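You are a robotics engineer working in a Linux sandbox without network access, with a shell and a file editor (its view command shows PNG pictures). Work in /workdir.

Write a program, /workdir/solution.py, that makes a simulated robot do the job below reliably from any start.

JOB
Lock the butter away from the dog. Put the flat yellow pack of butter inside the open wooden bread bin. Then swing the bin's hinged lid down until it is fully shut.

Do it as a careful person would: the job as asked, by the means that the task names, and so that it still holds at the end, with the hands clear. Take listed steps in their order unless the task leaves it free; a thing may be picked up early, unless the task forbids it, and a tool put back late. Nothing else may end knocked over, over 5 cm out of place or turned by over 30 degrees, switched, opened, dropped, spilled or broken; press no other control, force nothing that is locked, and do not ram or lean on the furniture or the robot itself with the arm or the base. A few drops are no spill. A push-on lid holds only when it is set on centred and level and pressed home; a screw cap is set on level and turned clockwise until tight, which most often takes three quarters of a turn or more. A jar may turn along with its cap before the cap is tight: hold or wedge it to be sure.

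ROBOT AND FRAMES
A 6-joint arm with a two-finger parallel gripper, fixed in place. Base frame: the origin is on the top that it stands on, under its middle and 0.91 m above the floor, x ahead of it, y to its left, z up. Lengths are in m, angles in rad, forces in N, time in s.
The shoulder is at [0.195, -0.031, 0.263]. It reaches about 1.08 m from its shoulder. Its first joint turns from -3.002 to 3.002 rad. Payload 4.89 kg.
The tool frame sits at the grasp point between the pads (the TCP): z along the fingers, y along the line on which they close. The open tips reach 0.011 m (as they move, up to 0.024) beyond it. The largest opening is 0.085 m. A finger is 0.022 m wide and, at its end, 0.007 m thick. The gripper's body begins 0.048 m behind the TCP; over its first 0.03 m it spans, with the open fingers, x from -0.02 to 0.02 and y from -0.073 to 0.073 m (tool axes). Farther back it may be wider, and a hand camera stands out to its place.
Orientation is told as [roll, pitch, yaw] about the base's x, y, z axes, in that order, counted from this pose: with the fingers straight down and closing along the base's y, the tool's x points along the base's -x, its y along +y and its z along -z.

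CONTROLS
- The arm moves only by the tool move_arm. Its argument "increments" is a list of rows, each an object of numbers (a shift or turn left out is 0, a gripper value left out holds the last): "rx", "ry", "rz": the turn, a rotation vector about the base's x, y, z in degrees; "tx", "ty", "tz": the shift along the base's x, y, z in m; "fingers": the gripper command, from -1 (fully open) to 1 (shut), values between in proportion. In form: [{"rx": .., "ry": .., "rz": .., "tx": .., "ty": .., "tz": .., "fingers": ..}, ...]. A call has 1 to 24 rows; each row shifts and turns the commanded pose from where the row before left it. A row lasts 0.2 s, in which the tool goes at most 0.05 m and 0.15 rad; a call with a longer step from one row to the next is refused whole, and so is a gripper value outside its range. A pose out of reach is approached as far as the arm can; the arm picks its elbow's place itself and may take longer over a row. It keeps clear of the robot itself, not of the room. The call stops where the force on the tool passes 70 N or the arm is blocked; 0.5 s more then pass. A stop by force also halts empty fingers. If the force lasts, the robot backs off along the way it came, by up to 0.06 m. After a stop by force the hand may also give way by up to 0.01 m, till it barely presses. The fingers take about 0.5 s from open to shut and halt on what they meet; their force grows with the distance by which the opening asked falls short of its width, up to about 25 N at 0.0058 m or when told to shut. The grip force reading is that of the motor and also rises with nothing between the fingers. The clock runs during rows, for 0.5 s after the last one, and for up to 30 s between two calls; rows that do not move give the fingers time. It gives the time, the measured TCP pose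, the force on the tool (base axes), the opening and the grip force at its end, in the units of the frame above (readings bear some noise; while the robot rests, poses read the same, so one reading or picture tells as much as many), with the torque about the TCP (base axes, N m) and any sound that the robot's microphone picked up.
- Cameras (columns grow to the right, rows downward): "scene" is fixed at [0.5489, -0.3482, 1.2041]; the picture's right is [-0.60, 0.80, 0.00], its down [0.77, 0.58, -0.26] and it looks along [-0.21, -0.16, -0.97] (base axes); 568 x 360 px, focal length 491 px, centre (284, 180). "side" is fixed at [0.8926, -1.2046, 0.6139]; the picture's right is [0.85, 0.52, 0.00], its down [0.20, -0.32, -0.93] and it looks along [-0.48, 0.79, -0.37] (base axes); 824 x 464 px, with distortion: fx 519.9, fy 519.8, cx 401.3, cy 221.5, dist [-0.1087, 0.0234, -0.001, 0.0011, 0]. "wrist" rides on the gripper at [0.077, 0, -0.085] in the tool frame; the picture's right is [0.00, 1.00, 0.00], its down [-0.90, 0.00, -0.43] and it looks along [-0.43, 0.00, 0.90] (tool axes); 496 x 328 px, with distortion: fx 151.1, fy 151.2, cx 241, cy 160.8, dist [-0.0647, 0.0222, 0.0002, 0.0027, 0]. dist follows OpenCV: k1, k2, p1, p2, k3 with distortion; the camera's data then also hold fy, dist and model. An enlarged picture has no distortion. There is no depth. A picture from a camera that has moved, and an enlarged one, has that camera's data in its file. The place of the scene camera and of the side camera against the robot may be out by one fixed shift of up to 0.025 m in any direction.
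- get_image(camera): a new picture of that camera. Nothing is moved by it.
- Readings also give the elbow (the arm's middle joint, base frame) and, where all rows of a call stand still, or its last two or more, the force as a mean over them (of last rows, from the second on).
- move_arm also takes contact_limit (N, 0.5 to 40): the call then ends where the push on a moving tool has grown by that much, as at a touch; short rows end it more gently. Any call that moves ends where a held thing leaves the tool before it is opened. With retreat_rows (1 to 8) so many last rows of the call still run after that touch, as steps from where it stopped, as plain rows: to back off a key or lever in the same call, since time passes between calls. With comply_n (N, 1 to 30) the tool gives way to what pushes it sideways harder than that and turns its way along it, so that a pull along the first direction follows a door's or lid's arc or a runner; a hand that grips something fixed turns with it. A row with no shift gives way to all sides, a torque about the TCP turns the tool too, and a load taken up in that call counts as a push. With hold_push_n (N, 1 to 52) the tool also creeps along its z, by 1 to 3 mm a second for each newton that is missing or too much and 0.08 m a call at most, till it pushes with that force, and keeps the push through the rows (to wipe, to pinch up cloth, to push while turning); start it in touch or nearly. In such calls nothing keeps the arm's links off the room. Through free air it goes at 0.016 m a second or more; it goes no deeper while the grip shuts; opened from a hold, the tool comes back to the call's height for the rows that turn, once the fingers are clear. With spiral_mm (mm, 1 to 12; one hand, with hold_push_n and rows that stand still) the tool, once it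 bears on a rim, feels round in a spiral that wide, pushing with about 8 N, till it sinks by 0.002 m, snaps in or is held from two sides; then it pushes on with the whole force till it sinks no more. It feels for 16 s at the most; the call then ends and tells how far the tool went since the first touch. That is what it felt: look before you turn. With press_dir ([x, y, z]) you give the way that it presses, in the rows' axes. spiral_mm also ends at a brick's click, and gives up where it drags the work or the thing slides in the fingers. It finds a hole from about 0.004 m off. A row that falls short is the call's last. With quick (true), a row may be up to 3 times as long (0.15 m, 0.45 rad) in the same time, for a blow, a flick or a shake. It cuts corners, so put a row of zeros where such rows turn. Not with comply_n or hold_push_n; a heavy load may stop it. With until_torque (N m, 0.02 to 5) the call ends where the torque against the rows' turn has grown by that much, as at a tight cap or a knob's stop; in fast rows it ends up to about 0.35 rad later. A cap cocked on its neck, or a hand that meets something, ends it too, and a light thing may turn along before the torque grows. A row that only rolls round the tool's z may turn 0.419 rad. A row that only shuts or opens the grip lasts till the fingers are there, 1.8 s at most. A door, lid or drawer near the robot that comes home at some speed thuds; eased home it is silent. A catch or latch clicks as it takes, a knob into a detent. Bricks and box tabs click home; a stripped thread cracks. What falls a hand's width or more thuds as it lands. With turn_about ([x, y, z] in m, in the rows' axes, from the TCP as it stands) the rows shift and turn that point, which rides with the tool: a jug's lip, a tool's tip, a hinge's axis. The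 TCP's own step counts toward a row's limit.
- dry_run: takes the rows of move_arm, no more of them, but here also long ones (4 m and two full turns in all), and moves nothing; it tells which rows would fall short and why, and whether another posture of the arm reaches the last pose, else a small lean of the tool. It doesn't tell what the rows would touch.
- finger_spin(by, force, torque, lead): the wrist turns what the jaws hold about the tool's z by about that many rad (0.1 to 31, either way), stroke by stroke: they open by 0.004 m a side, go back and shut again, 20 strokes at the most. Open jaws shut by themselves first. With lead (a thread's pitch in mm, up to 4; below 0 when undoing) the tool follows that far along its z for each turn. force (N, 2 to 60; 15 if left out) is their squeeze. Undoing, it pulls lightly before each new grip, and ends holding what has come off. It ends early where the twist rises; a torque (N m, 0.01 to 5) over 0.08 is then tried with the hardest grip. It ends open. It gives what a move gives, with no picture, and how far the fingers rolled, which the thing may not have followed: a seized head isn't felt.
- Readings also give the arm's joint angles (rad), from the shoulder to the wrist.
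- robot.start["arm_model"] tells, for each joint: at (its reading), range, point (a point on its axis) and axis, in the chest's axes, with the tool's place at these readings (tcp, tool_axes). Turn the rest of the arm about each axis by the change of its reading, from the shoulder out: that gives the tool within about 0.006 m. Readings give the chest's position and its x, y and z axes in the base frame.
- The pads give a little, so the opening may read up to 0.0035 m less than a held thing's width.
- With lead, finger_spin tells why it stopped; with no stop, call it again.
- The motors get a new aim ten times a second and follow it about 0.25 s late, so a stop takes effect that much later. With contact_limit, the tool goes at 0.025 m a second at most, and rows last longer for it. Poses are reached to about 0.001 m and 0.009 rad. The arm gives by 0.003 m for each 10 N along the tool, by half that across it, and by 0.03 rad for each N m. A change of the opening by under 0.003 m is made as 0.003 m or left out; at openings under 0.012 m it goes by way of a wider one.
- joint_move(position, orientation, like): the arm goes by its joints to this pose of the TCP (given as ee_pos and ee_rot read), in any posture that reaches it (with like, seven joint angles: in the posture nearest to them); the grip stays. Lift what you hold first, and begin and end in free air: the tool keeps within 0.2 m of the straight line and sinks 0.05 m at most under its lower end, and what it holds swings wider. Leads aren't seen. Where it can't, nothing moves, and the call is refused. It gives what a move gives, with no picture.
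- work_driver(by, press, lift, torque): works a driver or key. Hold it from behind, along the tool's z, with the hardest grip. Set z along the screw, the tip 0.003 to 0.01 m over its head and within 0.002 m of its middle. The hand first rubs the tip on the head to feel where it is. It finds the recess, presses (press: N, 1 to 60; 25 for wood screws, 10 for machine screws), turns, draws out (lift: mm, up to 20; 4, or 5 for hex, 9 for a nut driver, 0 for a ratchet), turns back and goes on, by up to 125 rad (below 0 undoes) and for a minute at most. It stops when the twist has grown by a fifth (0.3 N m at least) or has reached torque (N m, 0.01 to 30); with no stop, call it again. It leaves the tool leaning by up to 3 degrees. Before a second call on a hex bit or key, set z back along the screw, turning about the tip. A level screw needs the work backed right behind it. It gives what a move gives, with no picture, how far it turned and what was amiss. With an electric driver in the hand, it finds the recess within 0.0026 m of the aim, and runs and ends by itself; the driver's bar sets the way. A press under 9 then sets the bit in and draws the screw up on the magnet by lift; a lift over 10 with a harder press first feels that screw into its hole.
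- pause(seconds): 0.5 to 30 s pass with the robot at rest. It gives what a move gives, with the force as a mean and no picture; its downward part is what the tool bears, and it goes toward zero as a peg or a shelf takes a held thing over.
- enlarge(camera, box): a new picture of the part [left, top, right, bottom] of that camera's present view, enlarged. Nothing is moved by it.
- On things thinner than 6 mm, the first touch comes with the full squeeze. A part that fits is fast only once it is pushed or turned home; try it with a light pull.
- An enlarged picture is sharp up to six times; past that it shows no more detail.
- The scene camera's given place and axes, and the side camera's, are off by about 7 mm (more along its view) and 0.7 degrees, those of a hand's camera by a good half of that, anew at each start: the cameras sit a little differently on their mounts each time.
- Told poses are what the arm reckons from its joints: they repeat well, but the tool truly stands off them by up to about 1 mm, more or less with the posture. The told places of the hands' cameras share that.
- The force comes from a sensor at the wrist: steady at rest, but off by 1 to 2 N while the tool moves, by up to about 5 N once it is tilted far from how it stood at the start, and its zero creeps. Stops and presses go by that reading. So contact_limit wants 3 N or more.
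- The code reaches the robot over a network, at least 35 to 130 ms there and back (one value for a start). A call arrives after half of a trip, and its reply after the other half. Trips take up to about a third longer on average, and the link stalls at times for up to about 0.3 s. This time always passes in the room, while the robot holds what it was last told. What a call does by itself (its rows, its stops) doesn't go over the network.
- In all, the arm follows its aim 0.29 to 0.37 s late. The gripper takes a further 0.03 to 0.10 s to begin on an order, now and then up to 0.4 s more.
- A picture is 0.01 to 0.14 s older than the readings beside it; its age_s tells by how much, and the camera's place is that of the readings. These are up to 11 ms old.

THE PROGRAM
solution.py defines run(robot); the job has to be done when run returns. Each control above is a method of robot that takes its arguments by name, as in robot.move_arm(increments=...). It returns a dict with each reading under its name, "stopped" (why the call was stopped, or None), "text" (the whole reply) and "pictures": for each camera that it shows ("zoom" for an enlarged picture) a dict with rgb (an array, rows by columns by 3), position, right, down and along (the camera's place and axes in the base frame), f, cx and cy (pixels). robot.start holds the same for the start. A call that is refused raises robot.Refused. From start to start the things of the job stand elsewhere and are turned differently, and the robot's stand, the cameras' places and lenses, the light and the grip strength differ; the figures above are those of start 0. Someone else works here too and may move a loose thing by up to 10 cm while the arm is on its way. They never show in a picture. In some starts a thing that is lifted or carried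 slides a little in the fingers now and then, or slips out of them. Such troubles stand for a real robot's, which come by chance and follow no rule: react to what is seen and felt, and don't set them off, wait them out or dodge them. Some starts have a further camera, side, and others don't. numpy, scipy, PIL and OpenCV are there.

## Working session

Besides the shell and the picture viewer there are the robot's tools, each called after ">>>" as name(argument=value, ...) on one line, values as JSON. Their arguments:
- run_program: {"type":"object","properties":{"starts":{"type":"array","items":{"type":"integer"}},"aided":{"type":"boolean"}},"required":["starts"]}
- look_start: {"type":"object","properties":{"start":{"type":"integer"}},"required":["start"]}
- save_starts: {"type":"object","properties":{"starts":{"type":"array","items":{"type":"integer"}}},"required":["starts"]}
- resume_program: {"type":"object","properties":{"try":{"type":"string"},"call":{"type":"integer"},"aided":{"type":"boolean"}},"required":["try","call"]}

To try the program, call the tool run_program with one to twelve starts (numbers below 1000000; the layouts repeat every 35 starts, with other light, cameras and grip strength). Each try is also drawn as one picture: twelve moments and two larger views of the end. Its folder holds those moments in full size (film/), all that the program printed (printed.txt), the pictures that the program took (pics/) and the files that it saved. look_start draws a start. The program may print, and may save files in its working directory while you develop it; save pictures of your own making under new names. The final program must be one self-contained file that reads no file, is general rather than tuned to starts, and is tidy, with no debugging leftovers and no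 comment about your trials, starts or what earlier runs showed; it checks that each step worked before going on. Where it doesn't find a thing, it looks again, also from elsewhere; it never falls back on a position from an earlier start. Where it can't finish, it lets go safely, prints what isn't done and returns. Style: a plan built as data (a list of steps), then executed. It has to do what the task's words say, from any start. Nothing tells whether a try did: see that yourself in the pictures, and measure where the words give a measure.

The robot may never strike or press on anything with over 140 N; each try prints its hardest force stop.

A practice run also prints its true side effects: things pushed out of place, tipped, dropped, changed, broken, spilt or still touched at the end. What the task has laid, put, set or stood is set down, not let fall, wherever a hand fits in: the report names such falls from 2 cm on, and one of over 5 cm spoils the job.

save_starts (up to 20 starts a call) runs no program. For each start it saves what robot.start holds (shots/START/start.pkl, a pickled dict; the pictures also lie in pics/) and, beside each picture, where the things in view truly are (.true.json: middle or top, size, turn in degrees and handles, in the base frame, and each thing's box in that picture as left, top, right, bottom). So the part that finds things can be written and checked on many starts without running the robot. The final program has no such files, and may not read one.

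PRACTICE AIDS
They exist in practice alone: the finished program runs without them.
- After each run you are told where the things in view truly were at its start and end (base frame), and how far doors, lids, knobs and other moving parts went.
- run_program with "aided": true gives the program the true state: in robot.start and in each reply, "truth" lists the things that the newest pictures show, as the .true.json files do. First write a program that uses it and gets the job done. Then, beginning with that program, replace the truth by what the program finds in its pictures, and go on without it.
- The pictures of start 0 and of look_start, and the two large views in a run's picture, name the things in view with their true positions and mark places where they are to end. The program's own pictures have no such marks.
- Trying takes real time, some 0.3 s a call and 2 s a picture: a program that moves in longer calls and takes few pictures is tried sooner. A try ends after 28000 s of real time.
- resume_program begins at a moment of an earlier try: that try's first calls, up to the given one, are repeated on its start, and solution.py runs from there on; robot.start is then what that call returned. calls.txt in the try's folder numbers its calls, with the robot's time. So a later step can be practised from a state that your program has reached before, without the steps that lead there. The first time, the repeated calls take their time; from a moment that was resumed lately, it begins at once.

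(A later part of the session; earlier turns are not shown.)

>>> run_program(starts=[34,69,104,20,43], aided=true)

```text
start 34: the program ran to its end; ended at 116 s after 71 calls; force stops 0; side effects: none; picture: runs/028_start34/film.png
truly, at the start (base frame, m): salted butter box middle [0.281, 0.153, 0.023], turned -53.0 degrees; bread bin inside top [0.643, 0.629, 0.012], turned 45.0 degrees; bread bin lid middle [0.584, 0.689, 0.253], turned to 80.0 degrees (shut 0.0, open 88.0)
truly, at the end (base frame, m): salted butter box middle [0.634, 0.624, 0.047], turned -136.0 degrees; bread bin inside top [0.643, 0.629, 0.012], turned 45.0 degrees; bread bin lid middle [0.645, 0.628, 0.138], turned to -0.0 degrees (shut 0.0, open 88.0); spray trigger middle [0.311, 0.65, 0.213], turned to -0.0 degrees (shut 0.0, open 22.0); lavender stalk middle [0.233, 0.732, 0.314], turned 44.0 degrees; succulent tray middle [0.324, 0.798, 0.239], turned 45.0 degrees; red ribbon bow middle [0.22, 0.678, 0.235], turned 45.0 degrees; kitchen spray bottle middle [0.334, 0.674, 0.134], turned 45.0 degrees; bread bin middle [0.643, 0.629, 0.065], turned 45.0 degrees; slice of bread middle [0.591, 0.576, 0.019]; white brush pot middle [0.212, 0.75, 0.263], turned 45.0 degrees; plant food dropper bottle middle [0.354, 0.877, 0.265], turned 45.0 degrees; short lavender stalk middle [0.195, 0.753, 0.297], turned 45.0 degrees; black paint brush middle [0.201, 0.766, 0.301], turned 42.0 degrees; white ginger jar middle [0.236, 0.841, 0.293], turned 45.0 degrees; soap plunger middle [0.548, 0.894, 0.151], slid to -0.0 (shut 0.0, open 0.014)
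truly, parts that move: bread bin lid turns from 0 (shut) to 88 (open) degrees: 80 at the start, -0 to 80 on the way, -0 at the end; spray trigger turns from 0 (shut) to 22 (open) degrees: -0 at the start, -0 to -0 on the way, -0 at the end; extractor wall switch turns from -9 (shut) to 9 (open) degrees: -9 at the start, -9 to -9 on the way, -9 at the end; soap plunger slides from 0 (shut) to 14 (open) mm: -0 at the start, -0 to -0 on the way, -0 at the end
Done: the butter is in the bread bin and the lid is shut.

start 69: the program ran to its end; ended at 114 s after 72 calls; force stops 0; side effects: none; picture: runs/028_start69/film.png
truly, at the start (base frame, m): salted butter box middle [0.281, 0.153, 0.023], turned -53.0 degrees; bread bin inside top [0.644, 0.629, 0.012], turned 45.0 degrees; bread bin lid middle [0.584, 0.689, 0.253], turned to 80.0 degrees (shut 0.0, open 88.0)
truly, at the end (base frame, m): salted butter box middle [0.638, 0.626, 0.047], turned -135.0 degrees; bread bin inside top [0.644, 0.629, 0.012], turned 45.0 degrees; bread bin lid middle [0.645, 0.628, 0.138], turned to -0.0 degrees (shut 0.0, open 88.0); spray trigger middle [0.311, 0.65, 0.213], turned to -0.0 degrees (shut 0.0, open 22.0); lavender stalk middle [0.233, 0.732, 0.314], turned 44.0 degrees; succulent tray middle [0.324, 0.798, 0.239], turned 45.0 degrees; red ribbon bow middle [0.22, 0.678, 0.235], turned 45.0 degrees; kitchen spray bottle middle [0.335, 0.674, 0.134], turned 45.0 degrees; bread bin middle [0.644, 0.629, 0.065], turned 45.0 degrees; slice of bread middle [0.591, 0.576, 0.019]; plant food dropper bottle middle [0.354, 0.877, 0.265], turned 45.0 degrees; white brush pot middle [0.212, 0.749, 0.263], turned 45.0 degrees; short lavender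 stalk middle [0.195, 0.753, 0.297], turned 45.0 degrees; black paint brush middle [0.202, 0.766, 0.301], turned 42.0 degrees; white ginger jar middle [0.236, 0.841, 0.293], turned 45.0 degrees; soap plunger middle [0.549, 0.894, 0.151], slid to -0.0 (shut 0.0, open 0.014)
truly, parts that move: bread bin lid turns from 0 (shut) to 88 (open) degrees: 80 at the start, -0 to 80 on the way, -0 at the end; spray trigger turns from 0 (shut) to 22 (open) degrees: -0 at the start, -0 to -0 on the way, -0 at the end; soap plunger slides from 0 (shut) to 14 (open) mm: -0 at the start, -0 to -0 on the way, -0 at the end; extractor wall switch turns from -9 (shut) to 9 (open) degrees: -9 at the start, -9 to -9 on the way, -9 at the end; left cupboard right door turns from 0 (shut) to 100 (open) degrees: 0 at the start, 0 to 0 on the way, 0 at the end; window top drawer slides from 0 (shut) to 420 (open) mm: 0 at the start, 0 to 0 on the way, 0 at the end; window second drawer slides from 0 (shut) to 420 (open) mm: 0 at the start, 0 to 0 on the way, 0 at the end
Done: the butter is in the bread bin and the lid is shut.

start 104: the program ran to its end; ended at 167 s after 123 calls; force stops 0; side effects: none; picture: runs/028_start104/film.png
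truly, at the start (base frame, m): salted butter box middle [0.281, 0.153, 0.023], turned -53.0 degrees; bread bin inside top [0.644, 0.629, 0.012], turned 45.0 degrees; bread bin lid middle [0.584, 0.689, 0.253], turned to 80.0 degrees (shut 0.0, open 88.0); extractor wall switch middle [-0.077, 0.39, 0.174], turned to -9.0 degrees (shut -9.0, open 9.0); back door socket right switch middle [-0.202, 0.266, 0.199], turned to -9.0 degrees (shut -9.0, open 9.0); back door socket left switch middle [-0.215, 0.253, 0.199], turned to -9.0 degrees (shut -9.0, open 9.0); red ribbon bow middle [0.22, 0.678, 0.235], turned 45.0 degrees; lavender stalk middle [0.233, 0.732, 0.314], turned 44.0 degrees; short lavender stalk middle [0.195, 0.753, 0.297], turned 45.0 degrees; garden notebook middle [0.03, 0.349, 0.004], turned 53.0 degrees; black paint brush middle [0.202, 0.766, 0.301], turned 42.0 degrees
truly, at the end (base frame, m): salted butter box middle [0.632, 0.624, 0.047], turned -135.0 degrees; bread bin inside top [0.644, 0.629, 0.012], turned 45.0 degrees; bread bin lid middle [0.645, 0.628, 0.138], turned to -0.0 degrees (shut 0.0, open 88.0); spray trigger middle [0.311, 0.65, 0.213], turned to -0.0 degrees (shut 0.0, open 22.0); lavender stalk middle [0.233, 0.732, 0.314], turned 44.0 degrees; succulent tray middle [0.324, 0.798, 0.239], turned 45.0 degrees; red ribbon bow middle [0.22, 0.678, 0.235], turned 45.0 degrees; kitchen spray bottle middle [0.335, 0.674, 0.134], turned 45.0 degrees; bread bin middle [0.644, 0.629, 0.065], turned 45.0 degrees; slice of bread middle [0.591, 0.576, 0.019]; white brush pot middle [0.212, 0.749, 0.263], turned 45.0 degrees; plant food dropper bottle middle [0.354, 0.877, 0.265], turned 45.0 degrees; short lavender stalk middle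 [0.195, 0.753, 0.297], turned 45.0 degrees; black paint brush middle [0.202, 0.766, 0.301], turned 42.0 degrees; white ginger jar middle [0.236, 0.841, 0.293], turned 45.0 degrees
truly, parts that move: bread bin lid turns from 0 (shut) to 88 (open) degrees: 80 at the start, -0 to 80 on the way, -0 at the end; extractor wall switch turns from -9 (shut) to 9 (open) degrees: -9 at the start, -9 to -9 on the way, -9 at the end; back door socket right switch turns from -9 (shut) to 9 (open) degrees: -9 at the start, -9 to -9 on the way, -9 at the end; back door socket left switch turns from -9 (shut) to 9 (open) degrees: -9 at the start, -9 to -9 on the way, -9 at the end; spray trigger turns from 0 (shut) to 22 (open) degrees: -0 at the start, -0 to -0 on the way, -0 at the end; soap plunger slides from 0 (shut) to 14 (open) mm: -0 at the start, -0 to -0 on the way, -0 at the end
Could not make room to grip the pack: the pack is no longer under the hand.
Could not carry the pack to the bin: stopped in row 6: the held thing left the tool.
Could not lift the pack: stopped in row 4: the held thing left the tool.
Could not lift the pack: stopped in row 4: the held thing left the tool.
Done: the butter is in the bread bin and the lid is shut.

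start 20: the program ran to its end; ended at 106 s after 71 calls; force stops 0; side effects: none; picture: runs/028_start20/film.png
truly, at the start (base frame, m): salted butter box middle [0.388, -0.028, 0.023], turned -173.0 degrees; bread bin inside top [0.95, 0.04, 0.012], turned 0.0 degrees; bread bin lid middle [0.95, 0.125, 0.253], turned to 80.0 degrees (shut 0.0, open 88.0)
truly, at the end (base frame, m): salted butter box middle [0.934, 0.037, 0.047], turned 180.0 degrees; bread bin lid middle [0.95, 0.038, 0.138], turned to -0.0 degrees (shut 0.0, open 88.0); spray trigger middle [0.73, 0.29, 0.213], turned to -0.0 degrees (shut 0.0, open 22.0); lavender stalk middle [0.732, 0.403, 0.314], turned -1.0 degrees; succulent tray middle [0.843, 0.385, 0.239], turned 0.0 degrees; red ribbon bow middle [0.685, 0.374, 0.235], turned 0.0 degrees; kitchen spray bottle middle [0.763, 0.29, 0.134], turned 0.0 degrees; bread bin middle [0.95, 0.04, 0.065], turned 0.0 degrees; slice of bread middle [0.875, 0.039, 0.019]; white brush pot middle [0.73, 0.43, 0.263], turned 0.0 degrees; plant food dropper bottle middle [0.92, 0.42, 0.265], turned 0.0 degrees; short lavender stalk middle [0.72, 0.445, 0.297], turned 0.0 degrees; black paint brush middle [0.734, 0.449, 0.301], turned -3.0 degrees; white ginger jar middle [0.812, 0.478, 0.293], turned 0.0 degrees
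truly, parts that move: bread bin lid turns from 0 (shut) to 88 (open) degrees: 80 at the start, -0 to 80 on the way, -0 at the end; spray trigger turns from 0 (shut) to 22 (open) degrees: -0 at the start, -0 to -0 on the way, -0 at the end; soap plunger slides from 0 (shut) to 14 (open) mm: -0 at the start, -0 to -0 on the way, -0 at the end; extractor wall switch turns from -9 (shut) to 9 (open) degrees: -9 at the start, -9 to -9 on the way, -9 at the end; left cupboard right door turns from 0 (shut) to 100 (open) degrees: 0 at the start, 0 to 0 on the way, 0 at the end; window top drawer slides from 0 (shut) to 420 (open) mm: 0 at the start, 0 to 0 on the way, 0 at the end; window second drawer slides from 0 (shut) to 420 (open) mm: 0 at the start, 0 to 0 on the way, 0 at the end
Could not carry the pack to the bin: stopped in row 11: the held thing left the tool.
Done: the butter is in the bread bin and the lid is shut.

start 43: the program ran to its end; ended at 106 s after 61 calls; force stops 0; side effects: none; picture: runs/028_start43/film.png
truly, at the start (base frame, m): salted butter box middle [0.304, 0.153, 0.023], turned -110.0 degrees; bread bin inside top [0.608, 0.594, 0.012], turned 45.0 degrees; bread bin lid middle [0.548, 0.654, 0.253], turned to 80.0 degrees (shut 0.0, open 88.0)
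truly, at the end (base frame, m): salted butter box middle [0.597, 0.588, 0.047], turned -134.0 degrees; bread bin inside top [0.608, 0.594, 0.012], turned 45.0 degrees; bread bin lid middle [0.609, 0.593, 0.138], turned to -0.0 degrees (shut 0.0, open 88.0); spray trigger middle [0.276, 0.615, 0.213], turned to -0.0 degrees (shut 0.0, open 22.0); lavender stalk middle [0.198, 0.697, 0.314], turned 44.0 degrees; succulent tray middle [0.289, 0.762, 0.239], turned 45.0 degrees; red ribbon bow middle [0.185, 0.643, 0.235], turned 45.0 degrees; kitchen spray bottle middle [0.299, 0.638, 0.134], turned 45.0 degrees; bread bin middle [0.608, 0.594, 0.065], turned 45.0 degrees; slice of bread middle [0.556, 0.54, 0.019]; white brush pot middle [0.177, 0.714, 0.263], turned 45.0 degrees; plant food dropper bottle middle [0.318, 0.841, 0.265], turned 45.0 degrees; short lavender stalk middle [0.159, 0.718, 0.297], turned 45.0 degrees; black paint brush middle [0.166, 0.731, 0.301], turned 42.0 degrees; white ginger jar middle [0.201, 0.806, 0.293], turned 45.0 degrees
truly, parts that move: bread bin lid turns from 0 (shut) to 88 (open) degrees: 80 at the start, -0 to 80 on the way, -0 at the end; spray trigger turns from 0 (shut) to 22 (open) degrees: -0 at the start, -0 to -0 on the way, -0 at the end; soap plunger slides from 0 (shut) to 14 (open) mm: -0 at the start, -0 to -0 on the way, -0 at the end; left cupboard right door turns from 0 (shut) to 100 (open) degrees: 0 at the start, 0 to 0 on the way, 0 at the end; window top drawer slides from 0 (shut) to 420 (open) mm: 0 at the start, 0 to 0 on the way, 0 at the end; window second drawer slides from 0 (shut) to 420 (open) mm: 0 at the start, 0 to 0 on the way, 0 at the end
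Could not grip the pack: stopped in row 2: the force on the tool changed by as much as was asked.
Done: the butter is in the bread bin and the lid is shut.
```

```bash
cd /workdir; ls; ls dev; ls runs | tail -20; cat dev/mk.sh; python3 dev/summ.py 028
```

```text
dev
pics
runs
shots
solution.py
start0
view
base.py
binset.py
col.py
common.py
ev.py
ev2.py
ev3.py
evalbin.pkl
evalbin.py
fing.py
margins.py
mk.sh
old
ov.py
p1_see.py
p2_move.py
p3_job.py
scat.py
sheet.py
show.py
spy.py
summ.py
t_fp.py
t_held.py
t_held2.py
t_held3.py
t_held4.py
t_scene.py
t_vis.py
x1.py
x2.py
x_drag.py
x_img.py
x_views.py
024_start67
024_start75
024_start93
025_start1001
025_start1012
025_start1023
025_start1034
025_start1045
025_start1049
025_start1056
025_start1067
025_start1078
025_start1089
026_start1049
027_start1049
028_start104
028_start20
028_start34
028_start43
028_start69
#!/bin/bash
cd /workdir/dev
if [ "$1" = final ]; then cat p1_see.py p2_move.py p3_job.py > ../solution.py
else cat p1_see.py p2_move.py p3_job.py spy.py $1 > ../solution.py; fi
python -c "import ast;ast.parse(open('../solution.py').read())"
20 t 106 elbow 0.04 end (-0.016,-0.003,0.047) tilt 0 lid -0.0 touch [0.1701] | 8:line_up moved (-0.562,-0.068,0.023)->(-0.513,-0.114,0.023); 11:line_up moved (-0.513,-0.114,0.023)->(-0.500,-0.126,0.023); 22:lift slide [0, 0, 6] tilt 1; 24:carry SLIP hand (-0.290,-0.037,0.191) pack (-0.296,-0.038,0.023) tilt 0 | carry the pack to the bin: stopped in row 11: the held thing left the  / Done
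34 t 115 elbow 0.15 end (-0.010,0.003,0.047) tilt 0 lid -0.0 touch [0.1699] | 25 drag-touch [-0.0, -0.5, 2.4]; 27:make_room moved (-0.593,-0.081,0.022)->(-0.451,-0.082,0.022); 28:make_room moved (-0.451,-0.082,0.022)->(-0.357,-0.081,0.022) | Done
43 t 106 elbow 0.14 end (-0.012,0.004,0.047) tilt 0 lid -0.0 touch [0.1699] | 15:grip moved (-0.527,-0.097,0.023)->(-0.489,-0.149,0.023) | grip the pack: stopped in row 2: the force on the tool changed by as m / Done
69 t 114 elbow 0.15 end (-0.006,0.002,0.047) tilt 1 lid -0.0 touch [0.1706] | 25 drag-touch [0.0, -0.5, 2.4]; 27:make_room moved (-0.593,-0.080,0.022)->(-0.461,-0.078,0.022); 28:make_room moved (-0.461,-0.078,0.022)->(-0.362,-0.075,0.022) | Done
104 t 167 elbow 0.16 end (-0.012,0.005,0.047) tilt 0 lid -0.0 touch [0.17] | 25:make_room moved (-0.593,-0.080,0.023)->(-0.540,-0.071,0.023); 47:carry SLIP hand (-0.445,-0.057,0.130) pack (-0.497,-0.060,0.023) tilt 0; 66:lift SLIP hand (-0.499,-0.061,0.095) pack (-0.499,-0.062,0.023) tilt 0; 82:lift SLIP hand (-0.502,-0.062,0.096) pack (-0.502,-0.061,0.023) tilt 0; 105:put_in slide [0, 0, 9] tilt 3 | make room to grip the pack: the pack is no longer under the hand. / carry the pack to the bin: stopped in row 6: the held thing left the t / lift the pack: stopped in row 4: the held thing left the tool. / lift the pack: stopped in row 4: the held thing left the tool. / Done
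```

```bash
cd /workdir/dev; cat p2_move.py; cat p3_job.py
```

```text
# -------------------------------------------------------------------------------------- moving

FULLY_OPEN = 0.085
FINGERS_DOWN = np.diag([-1.0, 1.0, -1.0])       # the tool's axes at zero roll, pitch and yaw

# The open hand as balls in the tool's frame: x, y, z and radius.
HAND = np.array(
    [(x, side * y, z, 0.0) for x in (-0.012, 0.012) for side in (-1, 1)
     for y, z in ((0.051, 0.012), (0.055, -0.015))]
    + [(x, side * y, z, 0.0) for x in (-0.02, 0.0, 0.02) for side in (-1, 1)
       for y, z in ((0.066, -0.032), (0.073, -0.048), (0.073, -0.078))]
    + [(0.083, 0.0, -0.097, 0.022), (-0.035, 0.0, -0.09, 0.024)]
    + [(0.0, 0.0, z, 0.043) for z in np.arange(-0.09, -0.28, -0.03)])
LOADED_HAND = np.vstack([HAND, (0.0, 0.0, 0.005, 0.07)])
TIP_REACH, TIP_RADIUS = 0.015, 0.013            # the shut fingertips as one ball beyond the TCP


class Trouble(Exception):
    """A step did not work."""


def pose(position, yaw, pitch=0.0, roll=0.0):
    """A pose of the tool: x, y, z, roll, pitch and yaw."""
    return np.array([*position, roll, pitch, yaw], float)


def tool_axes(tool):
    return turn("xyz", tool[3:]) @ FINGERS_DOWN


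def raised(tool, height):
    return tool + [0, 0, height, 0, 0, 0]


def at_height(tool, z):
    return raised(tool, z - tool[2])


def by_tips(tool):
    """The pose that has the shut fingertips where this one has the TCP."""
    return np.append(tool[:3] - TIP_REACH * tool_axes(tool)[:, 2], tool[3:])


def samples(path, shift=0.02, twist=0.1):
    """Evenly spaced poses along a path, its first pose left out."""
    poses = []
    for start, end in zip(path, path[1:]):
        change = end - start
        count = max(np.linalg.norm(change[:3]) / shift, np.abs(change[3:]).sum() / twist, 1)
        poses.extend(np.linspace(start, end, int(np.ceil(count - 1e-6)) + 1)[1:])
    return poses


def clearance(poses, boxes, balls=HAND):
    """The least gap between the boxes and the hand at any of the poses."""
    centres = np.array([tool[:3] + balls[:, :3] @ tool_axes(tool).T for tool in poses])
    return min((box.distance(centres) - balls[:, 3]).min() for box in boxes)


class Arm:
    """The robot's controls in terms of whole poses, with its latest readings."""

    def __init__(self, robot):
        self.robot = robot
        self.state = robot.start
        pictures = robot.start["pictures"]
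        self.casts = {camera: colour_cast(picture) for camera, picture in pictures.items()}
        self.fixed_cameras = sorted(set(pictures) - {"wrist"})
        model = robot.start["arm_model"]
        self.pivot = np.array(model["point"][0][:2])
        self.side_offset = np.dot(np.subtract(model["tcp"], model["point"][0]), model["axis"][1])

    @property
    def tool(self):
        """The measured pose, its yaw counted through as the wrist is wound."""
        joints = self.state["joint angles"]
        wound = joints[0] - joints[-1]
        roll, pitch, yaw = self.state["ee_rot"]
        return pose(self.state["ee_pos"], wound + wrap(yaw - wound), pitch, roll)

    @property
    def opening(self):
        return self.state["grip_width"]

    def heading(self, position):
        """The first joint's angle with the hand upright over a position."""
        x, y = position[:2] - self.pivot
        return np.arctan2(y, x) - np.arcsin(min(self.side_offset / np.hypot(x, y), 1.0))

    def unwound(self, tool):
        """The same pose, with the yaw that keeps the last joint within its range."""
        heading = self.heading(tool)
        return np.append(tool[:5], heading + wrap(tool[5] - heading))

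    def rows(self, path, shift, twist):
        poses = [self.tool] + samples([self.tool, *map(self.unwound, path)], shift, twist)
        rows = []
        for start, end in zip(poses, poses[1:]):
            rotation = Rotation.from_matrix(tool_axes(end) @ tool_axes(start).T)
            values = map(float, [*(end - start)[:3], *rotation.as_rotvec(degrees=True)])
            rows.append(dict(zip(("tx", "ty", "tz", "rx", "ry", "rz"), values)))
        return rows

    def reaches(self, *path):
        reply = self.robot.dry_run(increments=self.rows(path, 0.2, 0.8))
        return "fall short" not in reply["text"]

    def move(self, *path, speed=0.2, **options):
        """Go through the poses; tells why the robot stopped early, or None."""
        rows = self.rows(path, 0.2 * speed, 0.14)
        for first in range(0, len(rows), 24):
            self.state = self.robot.move_arm(increments=rows[first:first + 24], **options)
            if self.state["stopped"]:
                return self.state["stopped"].split(";")[0]
        if np.linalg.norm(self.tool[:3] - path[-1][:3]) > 0.01:
            return "the arm fell short of its goal"
        return None

    def go(self, *path, **options):
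        stopped = self.move(*path, **options)
        if stopped:
            raise Trouble(stopped)

    def set_opening(self, width):
        fingers = float(np.clip(1 - 2 * width / FULLY_OPEN, -1, 1))
        self.state = self.robot.move_arm(increments=[{"fingers": fingers}, {}, {}])

    def rest(self):
        """Keep still for a moment; tells the force on the tool."""
        self.state = self.robot.pause(seconds=0.5)
        return np.array(self.state["contact_force"])

    def view(self, camera, hidden=None):
        picture = self.robot.get_image(camera=camera)["pictures"][camera]
        return View(picture, self.casts[camera], hidden)


# ------------------------------------------------------------------------------------- the job

LOOKOUT = 0.42          # height of the TCP for looking round; it clears the open lid
NEAREST = 0.50          # a hand that high and nearer to the first joint swings the elbow back
FARTHEST = 0.70         # and one much farther from it is out of reach
HOVER = 0.07            # height over the grasp for the last look at the pack
GRIP_DEPTH = 0.020      # how far under the pack's top the TCP grips
MARGIN = 0.025          # gap that free moves keep from the bin
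TIGHT_MARGIN = 0.010    # gap that guarded moves keep from it
BACK_STRIP = 0.20       # from this v on, the counter is left to the things along the wall
GATE = (-0.29, -0.035)  # u and v beside the bin, from where the hand reaches in
OFF_LID = 0.06          # roll that keeps the wrist off the overhanging lid
LID_RADIUS = 0.185      # how far from the hinge the fingertips push the lid


class Job:
    """What is known of the things, and the steps that PLAN is made of."""

    def __init__(self, robot):
        self.arm = Arm(robot)
        self.bin = self.pack = None
        self.gripped = None     # the pack as it was seen in the fingers before the lift
        self.slide = 0.0        # how far it has slid in them since
        self.way_out = []
        self.stowed = self.shut = False

    # Places and ways

    @property
    def side(self):
        """1 if the bin's u points away from the robot, else -1."""
        return 1 if self.bin.local(np.zeros(3))[0] < 0 else -1

    def at_bin(self, u, v, z, pitch=0.0, roll=0.0):
        """A pose in the bin's axes, with u counted away from the robot."""
        yaw = self.bin.yaw + (0.0 if self.side > 0 else np.pi)
        return pose(self.bin.point(self.side * u, v, z), yaw, pitch, self.side * roll)

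    def u_and_v(self, position):
        return self.bin.local(position[:3])[:2] * [self.side, 1]

    def carrying(self, u, v, underside, roll=0.0):
        """The pose that holds the pack with its underside at a given height."""
        return self.at_bin(u, v, underside + self.pack.size[2] - GRIP_DEPTH + self.slide, roll=roll)

    def at_lid(self, radius, above, angle):
        """The pose with the shut fingertips over a point of the lid, well aside of its knob."""
        place = on_lid(radius, above + TIP_RADIUS, angle)
        return by_tips(self.at_bin(-0.12, *place, pitch=-0.5, roll=-0.25))

    def has_room(self, *path):
        """Whether the hand stays off the bin and the back strip on this path, and reaches it."""
        strip = Box(self.bin.point(0, BACK_STRIP + 0.1, 0), self.bin.axes, np.array([1, 0.1, 0.3]))
        return (clearance(samples(path), [*self.bin.boxes(), strip]) > TIGHT_MARGIN
                and self.arm.reaches(*self.route(path[0]), *path[1:]))

    def route(self, goal):
        """Up, across and down to the goal, no higher than the bin requires."""
        here, goal = self.arm.tool, self.arm.unwound(goal)
        balls = LOADED_HAND if self.gripped else HAND
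        for level in np.arange(0.0, LOOKOUT + 0.01, 0.02):
            ends = [at_height(tool, max(tool[2], level)) for tool in (here, goal)]
            if clearance(ends + samples(ends), self.bin.boxes(), balls) > MARGIN:
                break
        return [*ends, goal]

    def travel(self, goal):
        self.arm.go(*self.route(goal), speed=0.15 if self.gripped else 0.2)

    def reach_in(self, goal, **options):
        self.way_out.append(self.arm.tool)
        self.arm.go(goal, **options)

    def back_out(self):
        way, self.way_out = self.way_out[::-1], []
        if way:
            self.arm.go(*way, speed=0.1)

    # Finding things

    def views_for_bin(self):
        """The fixed cameras, then all cameras with the hand out where the scene camera faces."""
        arm = self.arm
        for camera in arm.fixed_cameras:
            yield arm.view(camera)
        scene = arm.view("scene")
        aim = scene.on_level(scene.middle, 0.0)[:2] - arm.pivot
        for distance in (NEAREST + 0.05, FARTHEST):
            place = arm.pivot + distance * aim / np.linalg.norm(aim)
            arm.go(pose([*place, LOOKOUT + 0.06], np.arctan2(aim[1], aim[0]), pitch=-0.2))
            yield arm.view("wrist", OPEN_HAND)
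            for camera in arm.fixed_cameras:
                yield arm.view(camera)

    def find_bin(self):
        for view in self.views_for_bin():
            found = view.find_bin()
            if found:
                self.bin = found
                return
        raise Trouble("the bread bin is nowhere to be seen")

    def looks_at_bin(self):
        """Views from the hand: first from over the lid, where only the counter lies behind it."""
        for u, v, pitch in ((-0.15, 0.01, -0.3), (-0.28, 0.0, -0.55), (-0.12, -0.05, -0.3)):
            self.travel(self.at_bin(u, v, LOOKOUT, pitch))
            yield self.arm.view("wrist", OPEN_HAND)

    def measure_bin(self):
        for view in self.looks_at_bin():
            found = view.find_bin(self.bin, 0.72) or view.find_bin(None, 0.72)
            if found:
                before, self.bin = self.bin, found
                if np.hypot(found.x - before.x, found.y - before.y) < 0.06:
                    return
        raise Trouble("the hand's camera does not show the bin where it was seen")

    def on_free_counter(self, place):
        return self.u_and_v(place)[1] < BACK_STRIP and not self.bin.surrounds(place)

    def pack_in(self, view, least_match):
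        """The pack on the counter or in the bin; yellow things along the wall do not count."""
        return (view.find_pack(0.0, least_match, self.on_free_counter)
                or view.find_pack(BREAD_TOP, least_match, self.bin.surrounds))

    def places_for_pack(self):
        """u and v of where the fixed cameras show the pack, then of all the free counter."""
        for camera in self.arm.fixed_cameras:
            pack = self.pack_in(self.arm.view(camera), 0.4)
            if pack:
                yield self.u_and_v(pack.centre)
        yield from ((-0.05, -0.05), (-0.3, -0.1), (-0.55, -0.05), (0.0, -0.22))

    def find_pack(self):
        for u, v in self.places_for_pack():
            distance = np.linalg.norm(self.at_bin(u, v, 0.0)[:2] - self.arm.pivot)
            stand_off = np.clip(distance, NEAREST, FARTHEST) - distance
            self.travel(self.at_bin(u + stand_off, v, LOOKOUT, np.arctan2(stand_off, LOOKOUT)))
            pack = self.pack_in(self.arm.view("wrist", OPEN_HAND), 0.6)
            if pack:
                self.pack, self.stowed = pack, self.bin.surrounds(pack.centre)
                return
        raise Trouble("the pack of butter is nowhere to be seen")

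    # Moving the pack

    def best_grasp(self):
        """An upright grasp across the lying pack, with the least turn; None if none has room."""
        pack = self.pack
        if pack.size == PACK_ON_END:
            return None
        position = [pack.x, pack.y, pack.size[2] - GRIP_DEPTH]
        grasps = [self.arm.unwound(pose(position, pack.yaw + flip)) for flip in (0.0, np.pi)]
        grasps.sort(key=lambda grasp: abs(grasp[5] - self.arm.tool[5]))
        return next((grasp for grasp in grasps
                     if self.has_room(raised(grasp, HOVER), raised(grasp, -0.005))), None)

    def best_drag(self):
        """Poses for the fingertips on the pack's top, and with the pack drawn along the counter."""
        u, v = self.u_and_v(self.pack.centre)
        places = [(u, v, self.pack.size[2] + TIP_RADIUS),
                  (-0.44 if u > -0.4 else -0.36, min(v, 0.0), PACK_FLAT[2] + TIP_RADIUS)]
        for pitch, twist in itertools.product((-0.5, 0.5), np.radians([0, 90, -90, 45, -45])):
            ends = [self.at_bin(*place, pitch) + [0, 0, 0, 0, 0, twist] for place in places]
            start, end = (by_tips(self.arm.unwound(tool)) for tool in ends)
            if abs(end[5] - start[5]) < 0.1 and self.has_room(raised(start, HOVER), start, end):
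                return start, end
        raise Trouble("the hand cannot get at the pack")

    def line_up(self):
        """Hover over the pack till it is seen at the place that the hand was sent to."""
        for _ in range(6):
            grasp = self.best_grasp()
            self.travel(raised(self.best_drag()[0] if grasp is None else grasp, HOVER))
            found = self.arm.view("wrist", OPEN_HAND).find_pack(0.0, 0.5, self.on_free_counter)
            if found is None:
                raise Trouble("the pack is no longer under the hand")
            before, self.pack = self.pack, found
            if np.linalg.norm(found.centre - before.centre) < 0.006:
                return
        raise Trouble("the pack does not keep still")

    def make_room(self):
        """Draw a pack that cannot be gripped into the open, with the shut fingertips on its top."""
        if self.best_grasp() is not None:
            return
        arm = self.arm
        start, end = self.best_drag()
        self.travel(raised(start, HOVER))
        arm.set_opening(0.0)
        if not arm.move(at_height(start, end[2] - 0.008), speed=0.015, contact_limit=4):
            raise Trouble("the pack is no longer under the hand")
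        for goal in (arm.tool, at_height(end, arm.tool[2])):
            arm.go(goal, speed=0.03, hold_push_n=9, press_dir=[0, 0, -1])
        arm.go(raised(arm.tool, HOVER))
        arm.set_opening(FULLY_OPEN)
        self.find_pack()
        self.line_up()

    def grip(self):
        grasp = self.best_grasp()
        if grasp is None:
            raise Trouble("there is no room to grip the pack where it now lies")
        self.travel(raised(grasp, HOVER))
        self.arm.go(grasp, contact_limit=6)
        self.arm.set_opening(0.0)
        self.gripped, self.slide = self.see_held(), 0.0

    def fingers_full(self):
        return abs(self.arm.opening - self.pack.size[1]) < 0.007

    def see_held(self):
        """Feel and see that the pack sits squarely in the fingers."""
        if not self.fingers_full():
            raise Trouble("the fingers do not hold the pack")
        tool, size = self.arm.tool, self.pack.size
        guess = HeldPack(tool[:3], tool_axes(tool), size, below=size[2] / 2 - GRIP_DEPTH)
        seen = self.arm.view("wrist", PALM).find_held(guess)
        if seen is None or abs(seen.along) > 0.03:
            raise Trouble("the pack sits askew in the fingers")
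        return seen

    def measure_slide(self):
        self.slide = min(abs(self.see_held().below - self.gripped.below), 0.03)

    def check_hold(self):
        self.measure_slide()
        if self.slide > 0.022:
            raise Trouble("the pack has slid too far out of the fingers")

    def lift(self):
        self.arm.go(raised(self.arm.tool, HOVER), speed=0.1)
        self.check_hold()

    def carry(self):
        self.travel(self.carrying(*GATE, BIN_RIM + 0.03))
        self.check_hold()

    def put_in(self):
        """In over the near end, in front of the lid's overhang, and down onto the bread."""
        if self.bin.lid < np.radians(68):
            raise Trouble("the lid is not open far enough")
        self.reach_in(self.carrying(-0.04, GATE[1], BIN_RIM + 0.03, OFF_LID), speed=0.15)
        self.measure_slide()
        self.reach_in(self.carrying(-0.025, -0.025, BIN_RIM - 0.025, OFF_LID), contact_limit=6)
        self.reach_in(self.carrying(-0.012, -0.003, BREAD_TOP + 0.02, OFF_LID), contact_limit=6)
        self.set_down()

    def set_down(self):
        """Creep down till the pack's weight is borne, let go and draw the hand back."""
        arm = self.arm
        self.way_out.append(arm.tool)
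        hanging = arm.rest()[2]
        for _ in range(5):
            touched = arm.move(raised(arm.tool, -0.0115), speed=0.0025, contact_limit=3)
            if touched or arm.rest()[2] - hanging > 1.8:
                break
        else:
            raise Trouble("nothing bears the pack")
        arm.set_opening(self.pack.size[1] + 0.013)
        self.gripped = None
        self.back_out()
        arm.set_opening(FULLY_OPEN)

    def check_stowed(self):
        self.stowed = any(view.find_pack(BREAD_TOP, 0.6, self.bin.surrounds)
                          for view in self.looks_at_bin())
        if not self.stowed:
            raise Trouble("the pack is not seen lying in the bin")

    # Shutting the lid

    def swing_lid(self):
        """Push the lid down along its arc with the fingertips, and feel that it lies on the rim."""
        arm, angle = self.arm, self.bin.lid
        arm.set_opening(0.0)
        arm.go(self.at_lid(LID_RADIUS + 0.085, 0.03, max(angle, LID_OPEN)),
               self.at_lid(LID_RADIUS, 0.03, angle), speed=0.15)
        arm.go(*(self.at_lid(LID_RADIUS, 0.0, step) for step in np.linspace(angle, 0.06, 12)),
               contact_limit=15)
        home = self.at_lid(LID_RADIUS, 0.0, 0.0)
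        touched = arm.move(raised(home, -0.008), speed=0.005, contact_limit=5)
        if not touched or abs(arm.tool[2] - home[2]) > 0.004:
            raise Trouble("the lid does not rest on the rim")
        self.bin = replace(self.bin, lid=0.0)
        arm.go(raised(arm.tool, HOVER))
        arm.set_opening(FULLY_OPEN)

    def check_shut(self):
        self.measure_bin()
        self.shut = self.bin.lid < 0.15
        if not self.shut:
            raise Trouble("the lid still stands open")

    # After a trouble

    def free_hand(self):
        """Leave the bin, set a held pack down on the counter, rise and open the fingers."""
        arm = self.arm
        self.back_out()
        arm.rest()
        if self.gripped and self.fingers_full():
            spare = GATE[0] - 0.07, GATE[1]
            self.travel(self.carrying(*spare, BIN_RIM))
            arm.move(self.carrying(*spare, 0.02), contact_limit=6)
            self.set_down()
        self.gripped = None
        if arm.opening > 0.02:
            arm.set_opening(FULLY_OPEN)
        if arm.tool[2] < LOOKOUT - HOVER:
            arm.go(raised(arm.tool, HOVER))
        arm.set_opening(FULLY_OPEN)

    def recover(self):
        for _ in range(3):
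            try:
                self.free_hand()
                return
            except (Trouble, self.arm.robot.Refused) as trouble:
                print(f"Could not free the hand: {trouble}.")


@dataclass
class Step:
    name: str
    action: Callable[[Job], None]
    back_to: str            # the step from which the work is taken up after a trouble
    tries: int = 3
    fetching: bool = False  # left out once the pack lies in the bin


PLAN = [
    Step("find the bin", Job.find_bin, "find the bin", tries=2),
    Step("measure the bin", Job.measure_bin, "find the bin"),
    Step("find the pack", Job.find_pack, "measure the bin"),
    Step("line up over the pack", Job.line_up, "measure the bin", 8, fetching=True),
    Step("make room to grip the pack", Job.make_room, "measure the bin", 6, fetching=True),
    Step("grip the pack", Job.grip, "measure the bin", 6, fetching=True),
    Step("lift the pack", Job.lift, "find the pack", 20, fetching=True),
    Step("carry the pack to the bin", Job.carry, "measure the bin", 15, fetching=True),
    Step("lay the pack into the bin", Job.put_in, "measure the bin", 8, fetching=True),
    Step("see that the pack is in", Job.check_stowed, "measure the bin", fetching=True),
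    Step("measure the lid", Job.measure_bin, "measure the lid"),
    Step("swing the lid down", Job.swing_lid, "measure the lid"),
    Step("see that the lid is shut", Job.check_shut, "measure the lid"),
]


def run(robot):
    job = Job(robot)
    names = [step.name for step in PLAN]
    failures = dict.fromkeys(names, 0)
    index = 0
    while index < len(PLAN):
        step = PLAN[index]
        try:
            if not (step.fetching and job.stowed):
                step.action(job)
            index += 1
        except (Trouble, robot.Refused) as trouble:
            print(f"Could not {step.name}: {trouble}.")
            job.recover()
            failures[step.name] += 1
            if failures[step.name] >= step.tries:
                break
            index = names.index(step.back_to)
    if job.stowed and job.shut:
        print("Done: the butter is in the bread bin and the lid is shut.")
    elif job.stowed:
        print("Not done: the butter is in the bread bin, but the lid is not seen to be shut.")
    else:
        print("Not done: the butter is not in the bread bin, and the lid is not shut.")
```

```bash
cd /workdir; sed -n 1,30p runs/028_start43/log.txt | cut -c1-260; echo; sed -n 15,36p runs/028_start104/log.txt | cut -c1-260
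```

```text
1 views_for_bin picture scene
  SEE bin 0.6081 0.6079 yaw 44.8 match 0.98 lid 79.2 ERR 9.9 9.8 -0.2
2 measure_bin move_ 13 t 3.9 [0.4948, 0.5099, 0.4205] [0.0, -0.3, 0.78] F [0.6, 0.0, 0.3] w 0.0851 B [0.304, 0.153, 0.023] -110.0 tilt 0 lid 80.0
3 measure_bin picture wrist
  SEE bin 0.6041 0.5974 yaw 45.7 match 0.96 lid 78.8 ERR -0.3 5.2 0.7
4 places_for_pack picture scene
  SEE pack 0.3011 0.1607 yaw 69.2 match 0.94 h 0.045 foot 0.0 ERR 6.1 5.4 -0.8
5 find_pack move_ 8 t 6.7 [0.4483, 0.3113, 0.4202] [0.0, 0.46, 0.8] F [-1.2, 0.2, 0.1] w 0.0851 B [0.304, 0.153, 0.023] -110.0 tilt 0 lid 80.0
6 find_pack picture wrist
  SEE pack 0.2969 0.1477 yaw 71.5 match 0.91 h 0.045 foot 0.0 ERR -7.3 5.1 1.5
7 best_grasp would fall short: row 5 (row 5: the arm would meet the robot's body; short by 0.03 m and 0.0 rad; no clear pos
8 best_grasp would fall short: row 7 (row 7: the arm would meet the robot's body; short by 0.03 m and 0.0 rad; no clear pos
9 best_drag would fall short: row 3, 4, 5, 6 (row 3: the arm would meet the robot's body; short by 0.058 m and 0.157 rad; 
11 line_up move_ 21 t 12.4 [0.3017, 0.1419, 0.141] [-0.01, -0.5, 2.37] F [-1.1, 0.1, -1.2] w 0.0851 B [0.304, 0.153, 0.023] -110.0 tilt 0 lid 80.0
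12 line_up picture wrist
  SEE pack 0.2989 0.1524 yaw 69.3 match 0.90 h 0.045 foot 0.0 ERR -2.3 4.6 -0.7
15 grip move_ 14 t 16.4 [0.3, 0.1535, 0.0951] [0.0, 0.01, 1.21] F [0.0, -0.3, 0.2] w 0.0851 B [0.368, 0.143, 0.023] -110.0 tilt 0 lid 80.0
16 grip move_ 2 t 19.0 [0.2991, 0.1526, 0.0555] [-0.0, 0.0, 1.21] F [1.1, -0.2, 1.2] w 0.0851 B [0.368, 0.143, 0.022] -110.0 tilt 0 lid 80.0 out of reach, approached as far as the arm can: row 2 (row 2: the arm would meet the robot's body stopped in row 2: the
PRINT Could not grip the pack: stopped in row 2: the force on the tool changed by as much as was asked.
17 free_hand pause 0 t 20.1 [0.2992, 0.1525, 0.0556] [-0.0, 0.0, 1.21] F [0.6, -0.2, 1.0] w 0.0851 B [0.368, 0.143, 0.022] -110.0 tilt 0 lid 80.0
18 free_hand move_ 3 t 21.5 [0.2992, 0.1525, 0.0556] [-0.0, 0.0, 1.21] F [0.5, -0.1, 0.7] w 0.0851 B [0.368, 0.143, 0.022] -110.0 tilt 0 lid 80.0
19 free_hand move_ 2 t 22.6 [0.2989, 0.1528, 0.1253] [-0.0, 0.0, 1.21] F [-0.5, 0.0, -0.6] w 0.0851 B [0.368, 0.143, 0.023] -110.0 tilt 0 lid 80.0
20 free_hand move_ 3 t 24.0 [0.2991, 0.1529, 0.1253] [-0.0, 0.0, 1.21] F [-0.1, -0.3, -0.7] w 0.0851 B [0.368, 0.143, 0.023] -110.0 tilt 0 lid 80.0
21 measure_bin move_ 15 t 27.8 [0.4911, 0.4973, 0.4194] [0.0, -0.3, 0.8] F [0.2, 0.1, -0.7] w 0.0851 B [0.368, 0.143, 0.023] -110.0 tilt 0 lid 80.0
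22 measure_bin picture wrist
  SEE bin 0.6041 0.5976 yaw 45.7 match 0.96 lid 78.9 ERR -0.2 5.3 0.7
23 places_for_pack picture scene
  SEE pack 0.3663 0.1503 yaw 69.6 match 0.92 h 0.045 foot 0.0 ERR 6.2 4.1 -0.4
24 find_pack move_ 8 t 30.6 [0.4774, 0.2639, 0.4207] [0.0, 0.36, 0.79] F [-0.8, 0.0, 0.2] w 0.0851 B [0.368, 0.143, 0.023] -110.0 tilt 0 lid 80.0
25 find_pack picture wrist

12 line_up picture wrist
  SEE pack 0.2748 0.1598 yaw -53.1 match 0.88 h 0.045 foot 0.0 ERR -9.2 -0.9 -0.1
13 best_grasp would fall short: row 4 (row 4: the arm would meet the robot's body; short by 0.069 m and 0.0 rad; no clear po
14 best_grasp would fall short: row 3, 4, 5, 6, 7, 8 (row 3: the arm would meet the robot's body; short by 0.01 m and 0.698 
15 best_drag would fall short: row 2, 3, 4, 5, 6, 7 (row 2: the arm would meet the robot's body; short by 0.001 m and 0.105
17 line_up move_ 3 t 14.6 [0.2798, 0.1545, 0.141] [0.0, -0.5, 2.38] F [1.3, 0.0, -1.0] w 0.0853 B [0.281, 0.153, 0.023] -53.0 tilt 0 lid 80.0
18 line_up picture wrist
  SEE pack 0.2762 0.1584 yaw 127.1 match 0.88 h 0.045 foot 0.0 ERR 7.2 0.6 0.1
19 best_grasp would fall short: row 4 (row 4: the arm would meet the robot's body; short by 0.07 m and 0.0 rad; no clear pos
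20 best_grasp would fall short: row 3, 4, 5, 6, 7, 8 (row 3: the arm would meet the robot's body; short by 0.009 m and 0.681
21 best_drag would fall short: row 2, 3, 4, 5, 6, 7 (row 2: the arm would meet the robot's body; short by 0.001 m and 0.105
23 make_room move_ 3 t 16.6 [0.2818, 0.1531, 0.1409] [0.0, -0.5, 2.37] F [0.8, 0.1, -1.3] w 0.0853 B [0.281, 0.153, 0.023] -53.0 tilt 0 lid 80.0
24 make_room move_ 3 t 18.4 [0.2817, 0.1531, 0.1409] [0.0, -0.5, 2.37] F [0.9, -0.1, -1.2] w 0.0 B [0.281, 0.153, 0.023] -53.0 tilt 0 lid 80.0
25 make_room move_ 24 t 23.9 [0.2815, 0.1536, 0.0687] [-0.0, -0.5, 2.38] F [1.2, -0.4, -0.8] w 0.0 B [0.313, 0.197, 0.023] -52.0 tilt 0 lid 80.0
26 make_room move_ 2 t 25.0 [0.2818, 0.1537, 0.0633] [-0.0, -0.5, 2.38] F [1.0, -0.2, -0.9] w 0.0 B [0.313, 0.197, 0.023] -52.0 tilt 0 lid 80.0
PRINT Could not make room to grip the pack: the pack is no longer under the hand.
27 free_hand pause 0 t 26.1 [0.2818, 0.1536, 0.0634] [-0.0, -0.5, 2.38] F [1.1, 0.0, -1.0] w 0.0 B [0.313, 0.197, 0.023] -52.0 tilt 0 lid 80.0
28 free_hand move_ 2 t 27.1 [0.2817, 0.1535, 0.1335] [-0.0, -0.5, 2.38] F [0.8, -0.1, -1.2] w 0.0 B [0.313, 0.197, 0.023] -52.0 tilt 0 lid 80.0
29 free_hand move_ 3 t 29.0 [0.2816, 0.1536, 0.1333] [-0.0, -0.5, 2.38] F [1.1, -0.1, -1.4] w 0.0853 B [0.313, 0.197, 0.023] -52.0 tilt 0 lid 80.0
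30 measure_bin move_ 16 t 32.9 [0.5274, 0.5313, 0.42] [0.0, -0.3, 0.8] F [-0.9, -0.4, 0.2] w 0.0853 B [0.313, 0.197, 0.023] -52.0 tilt 0 lid 80.0
31 measure_bin picture wrist
  SEE bin 0.6398 0.6330 yaw 45.5 match 0.94 lid 78.5 ERR -0.1 5.8 0.5
```

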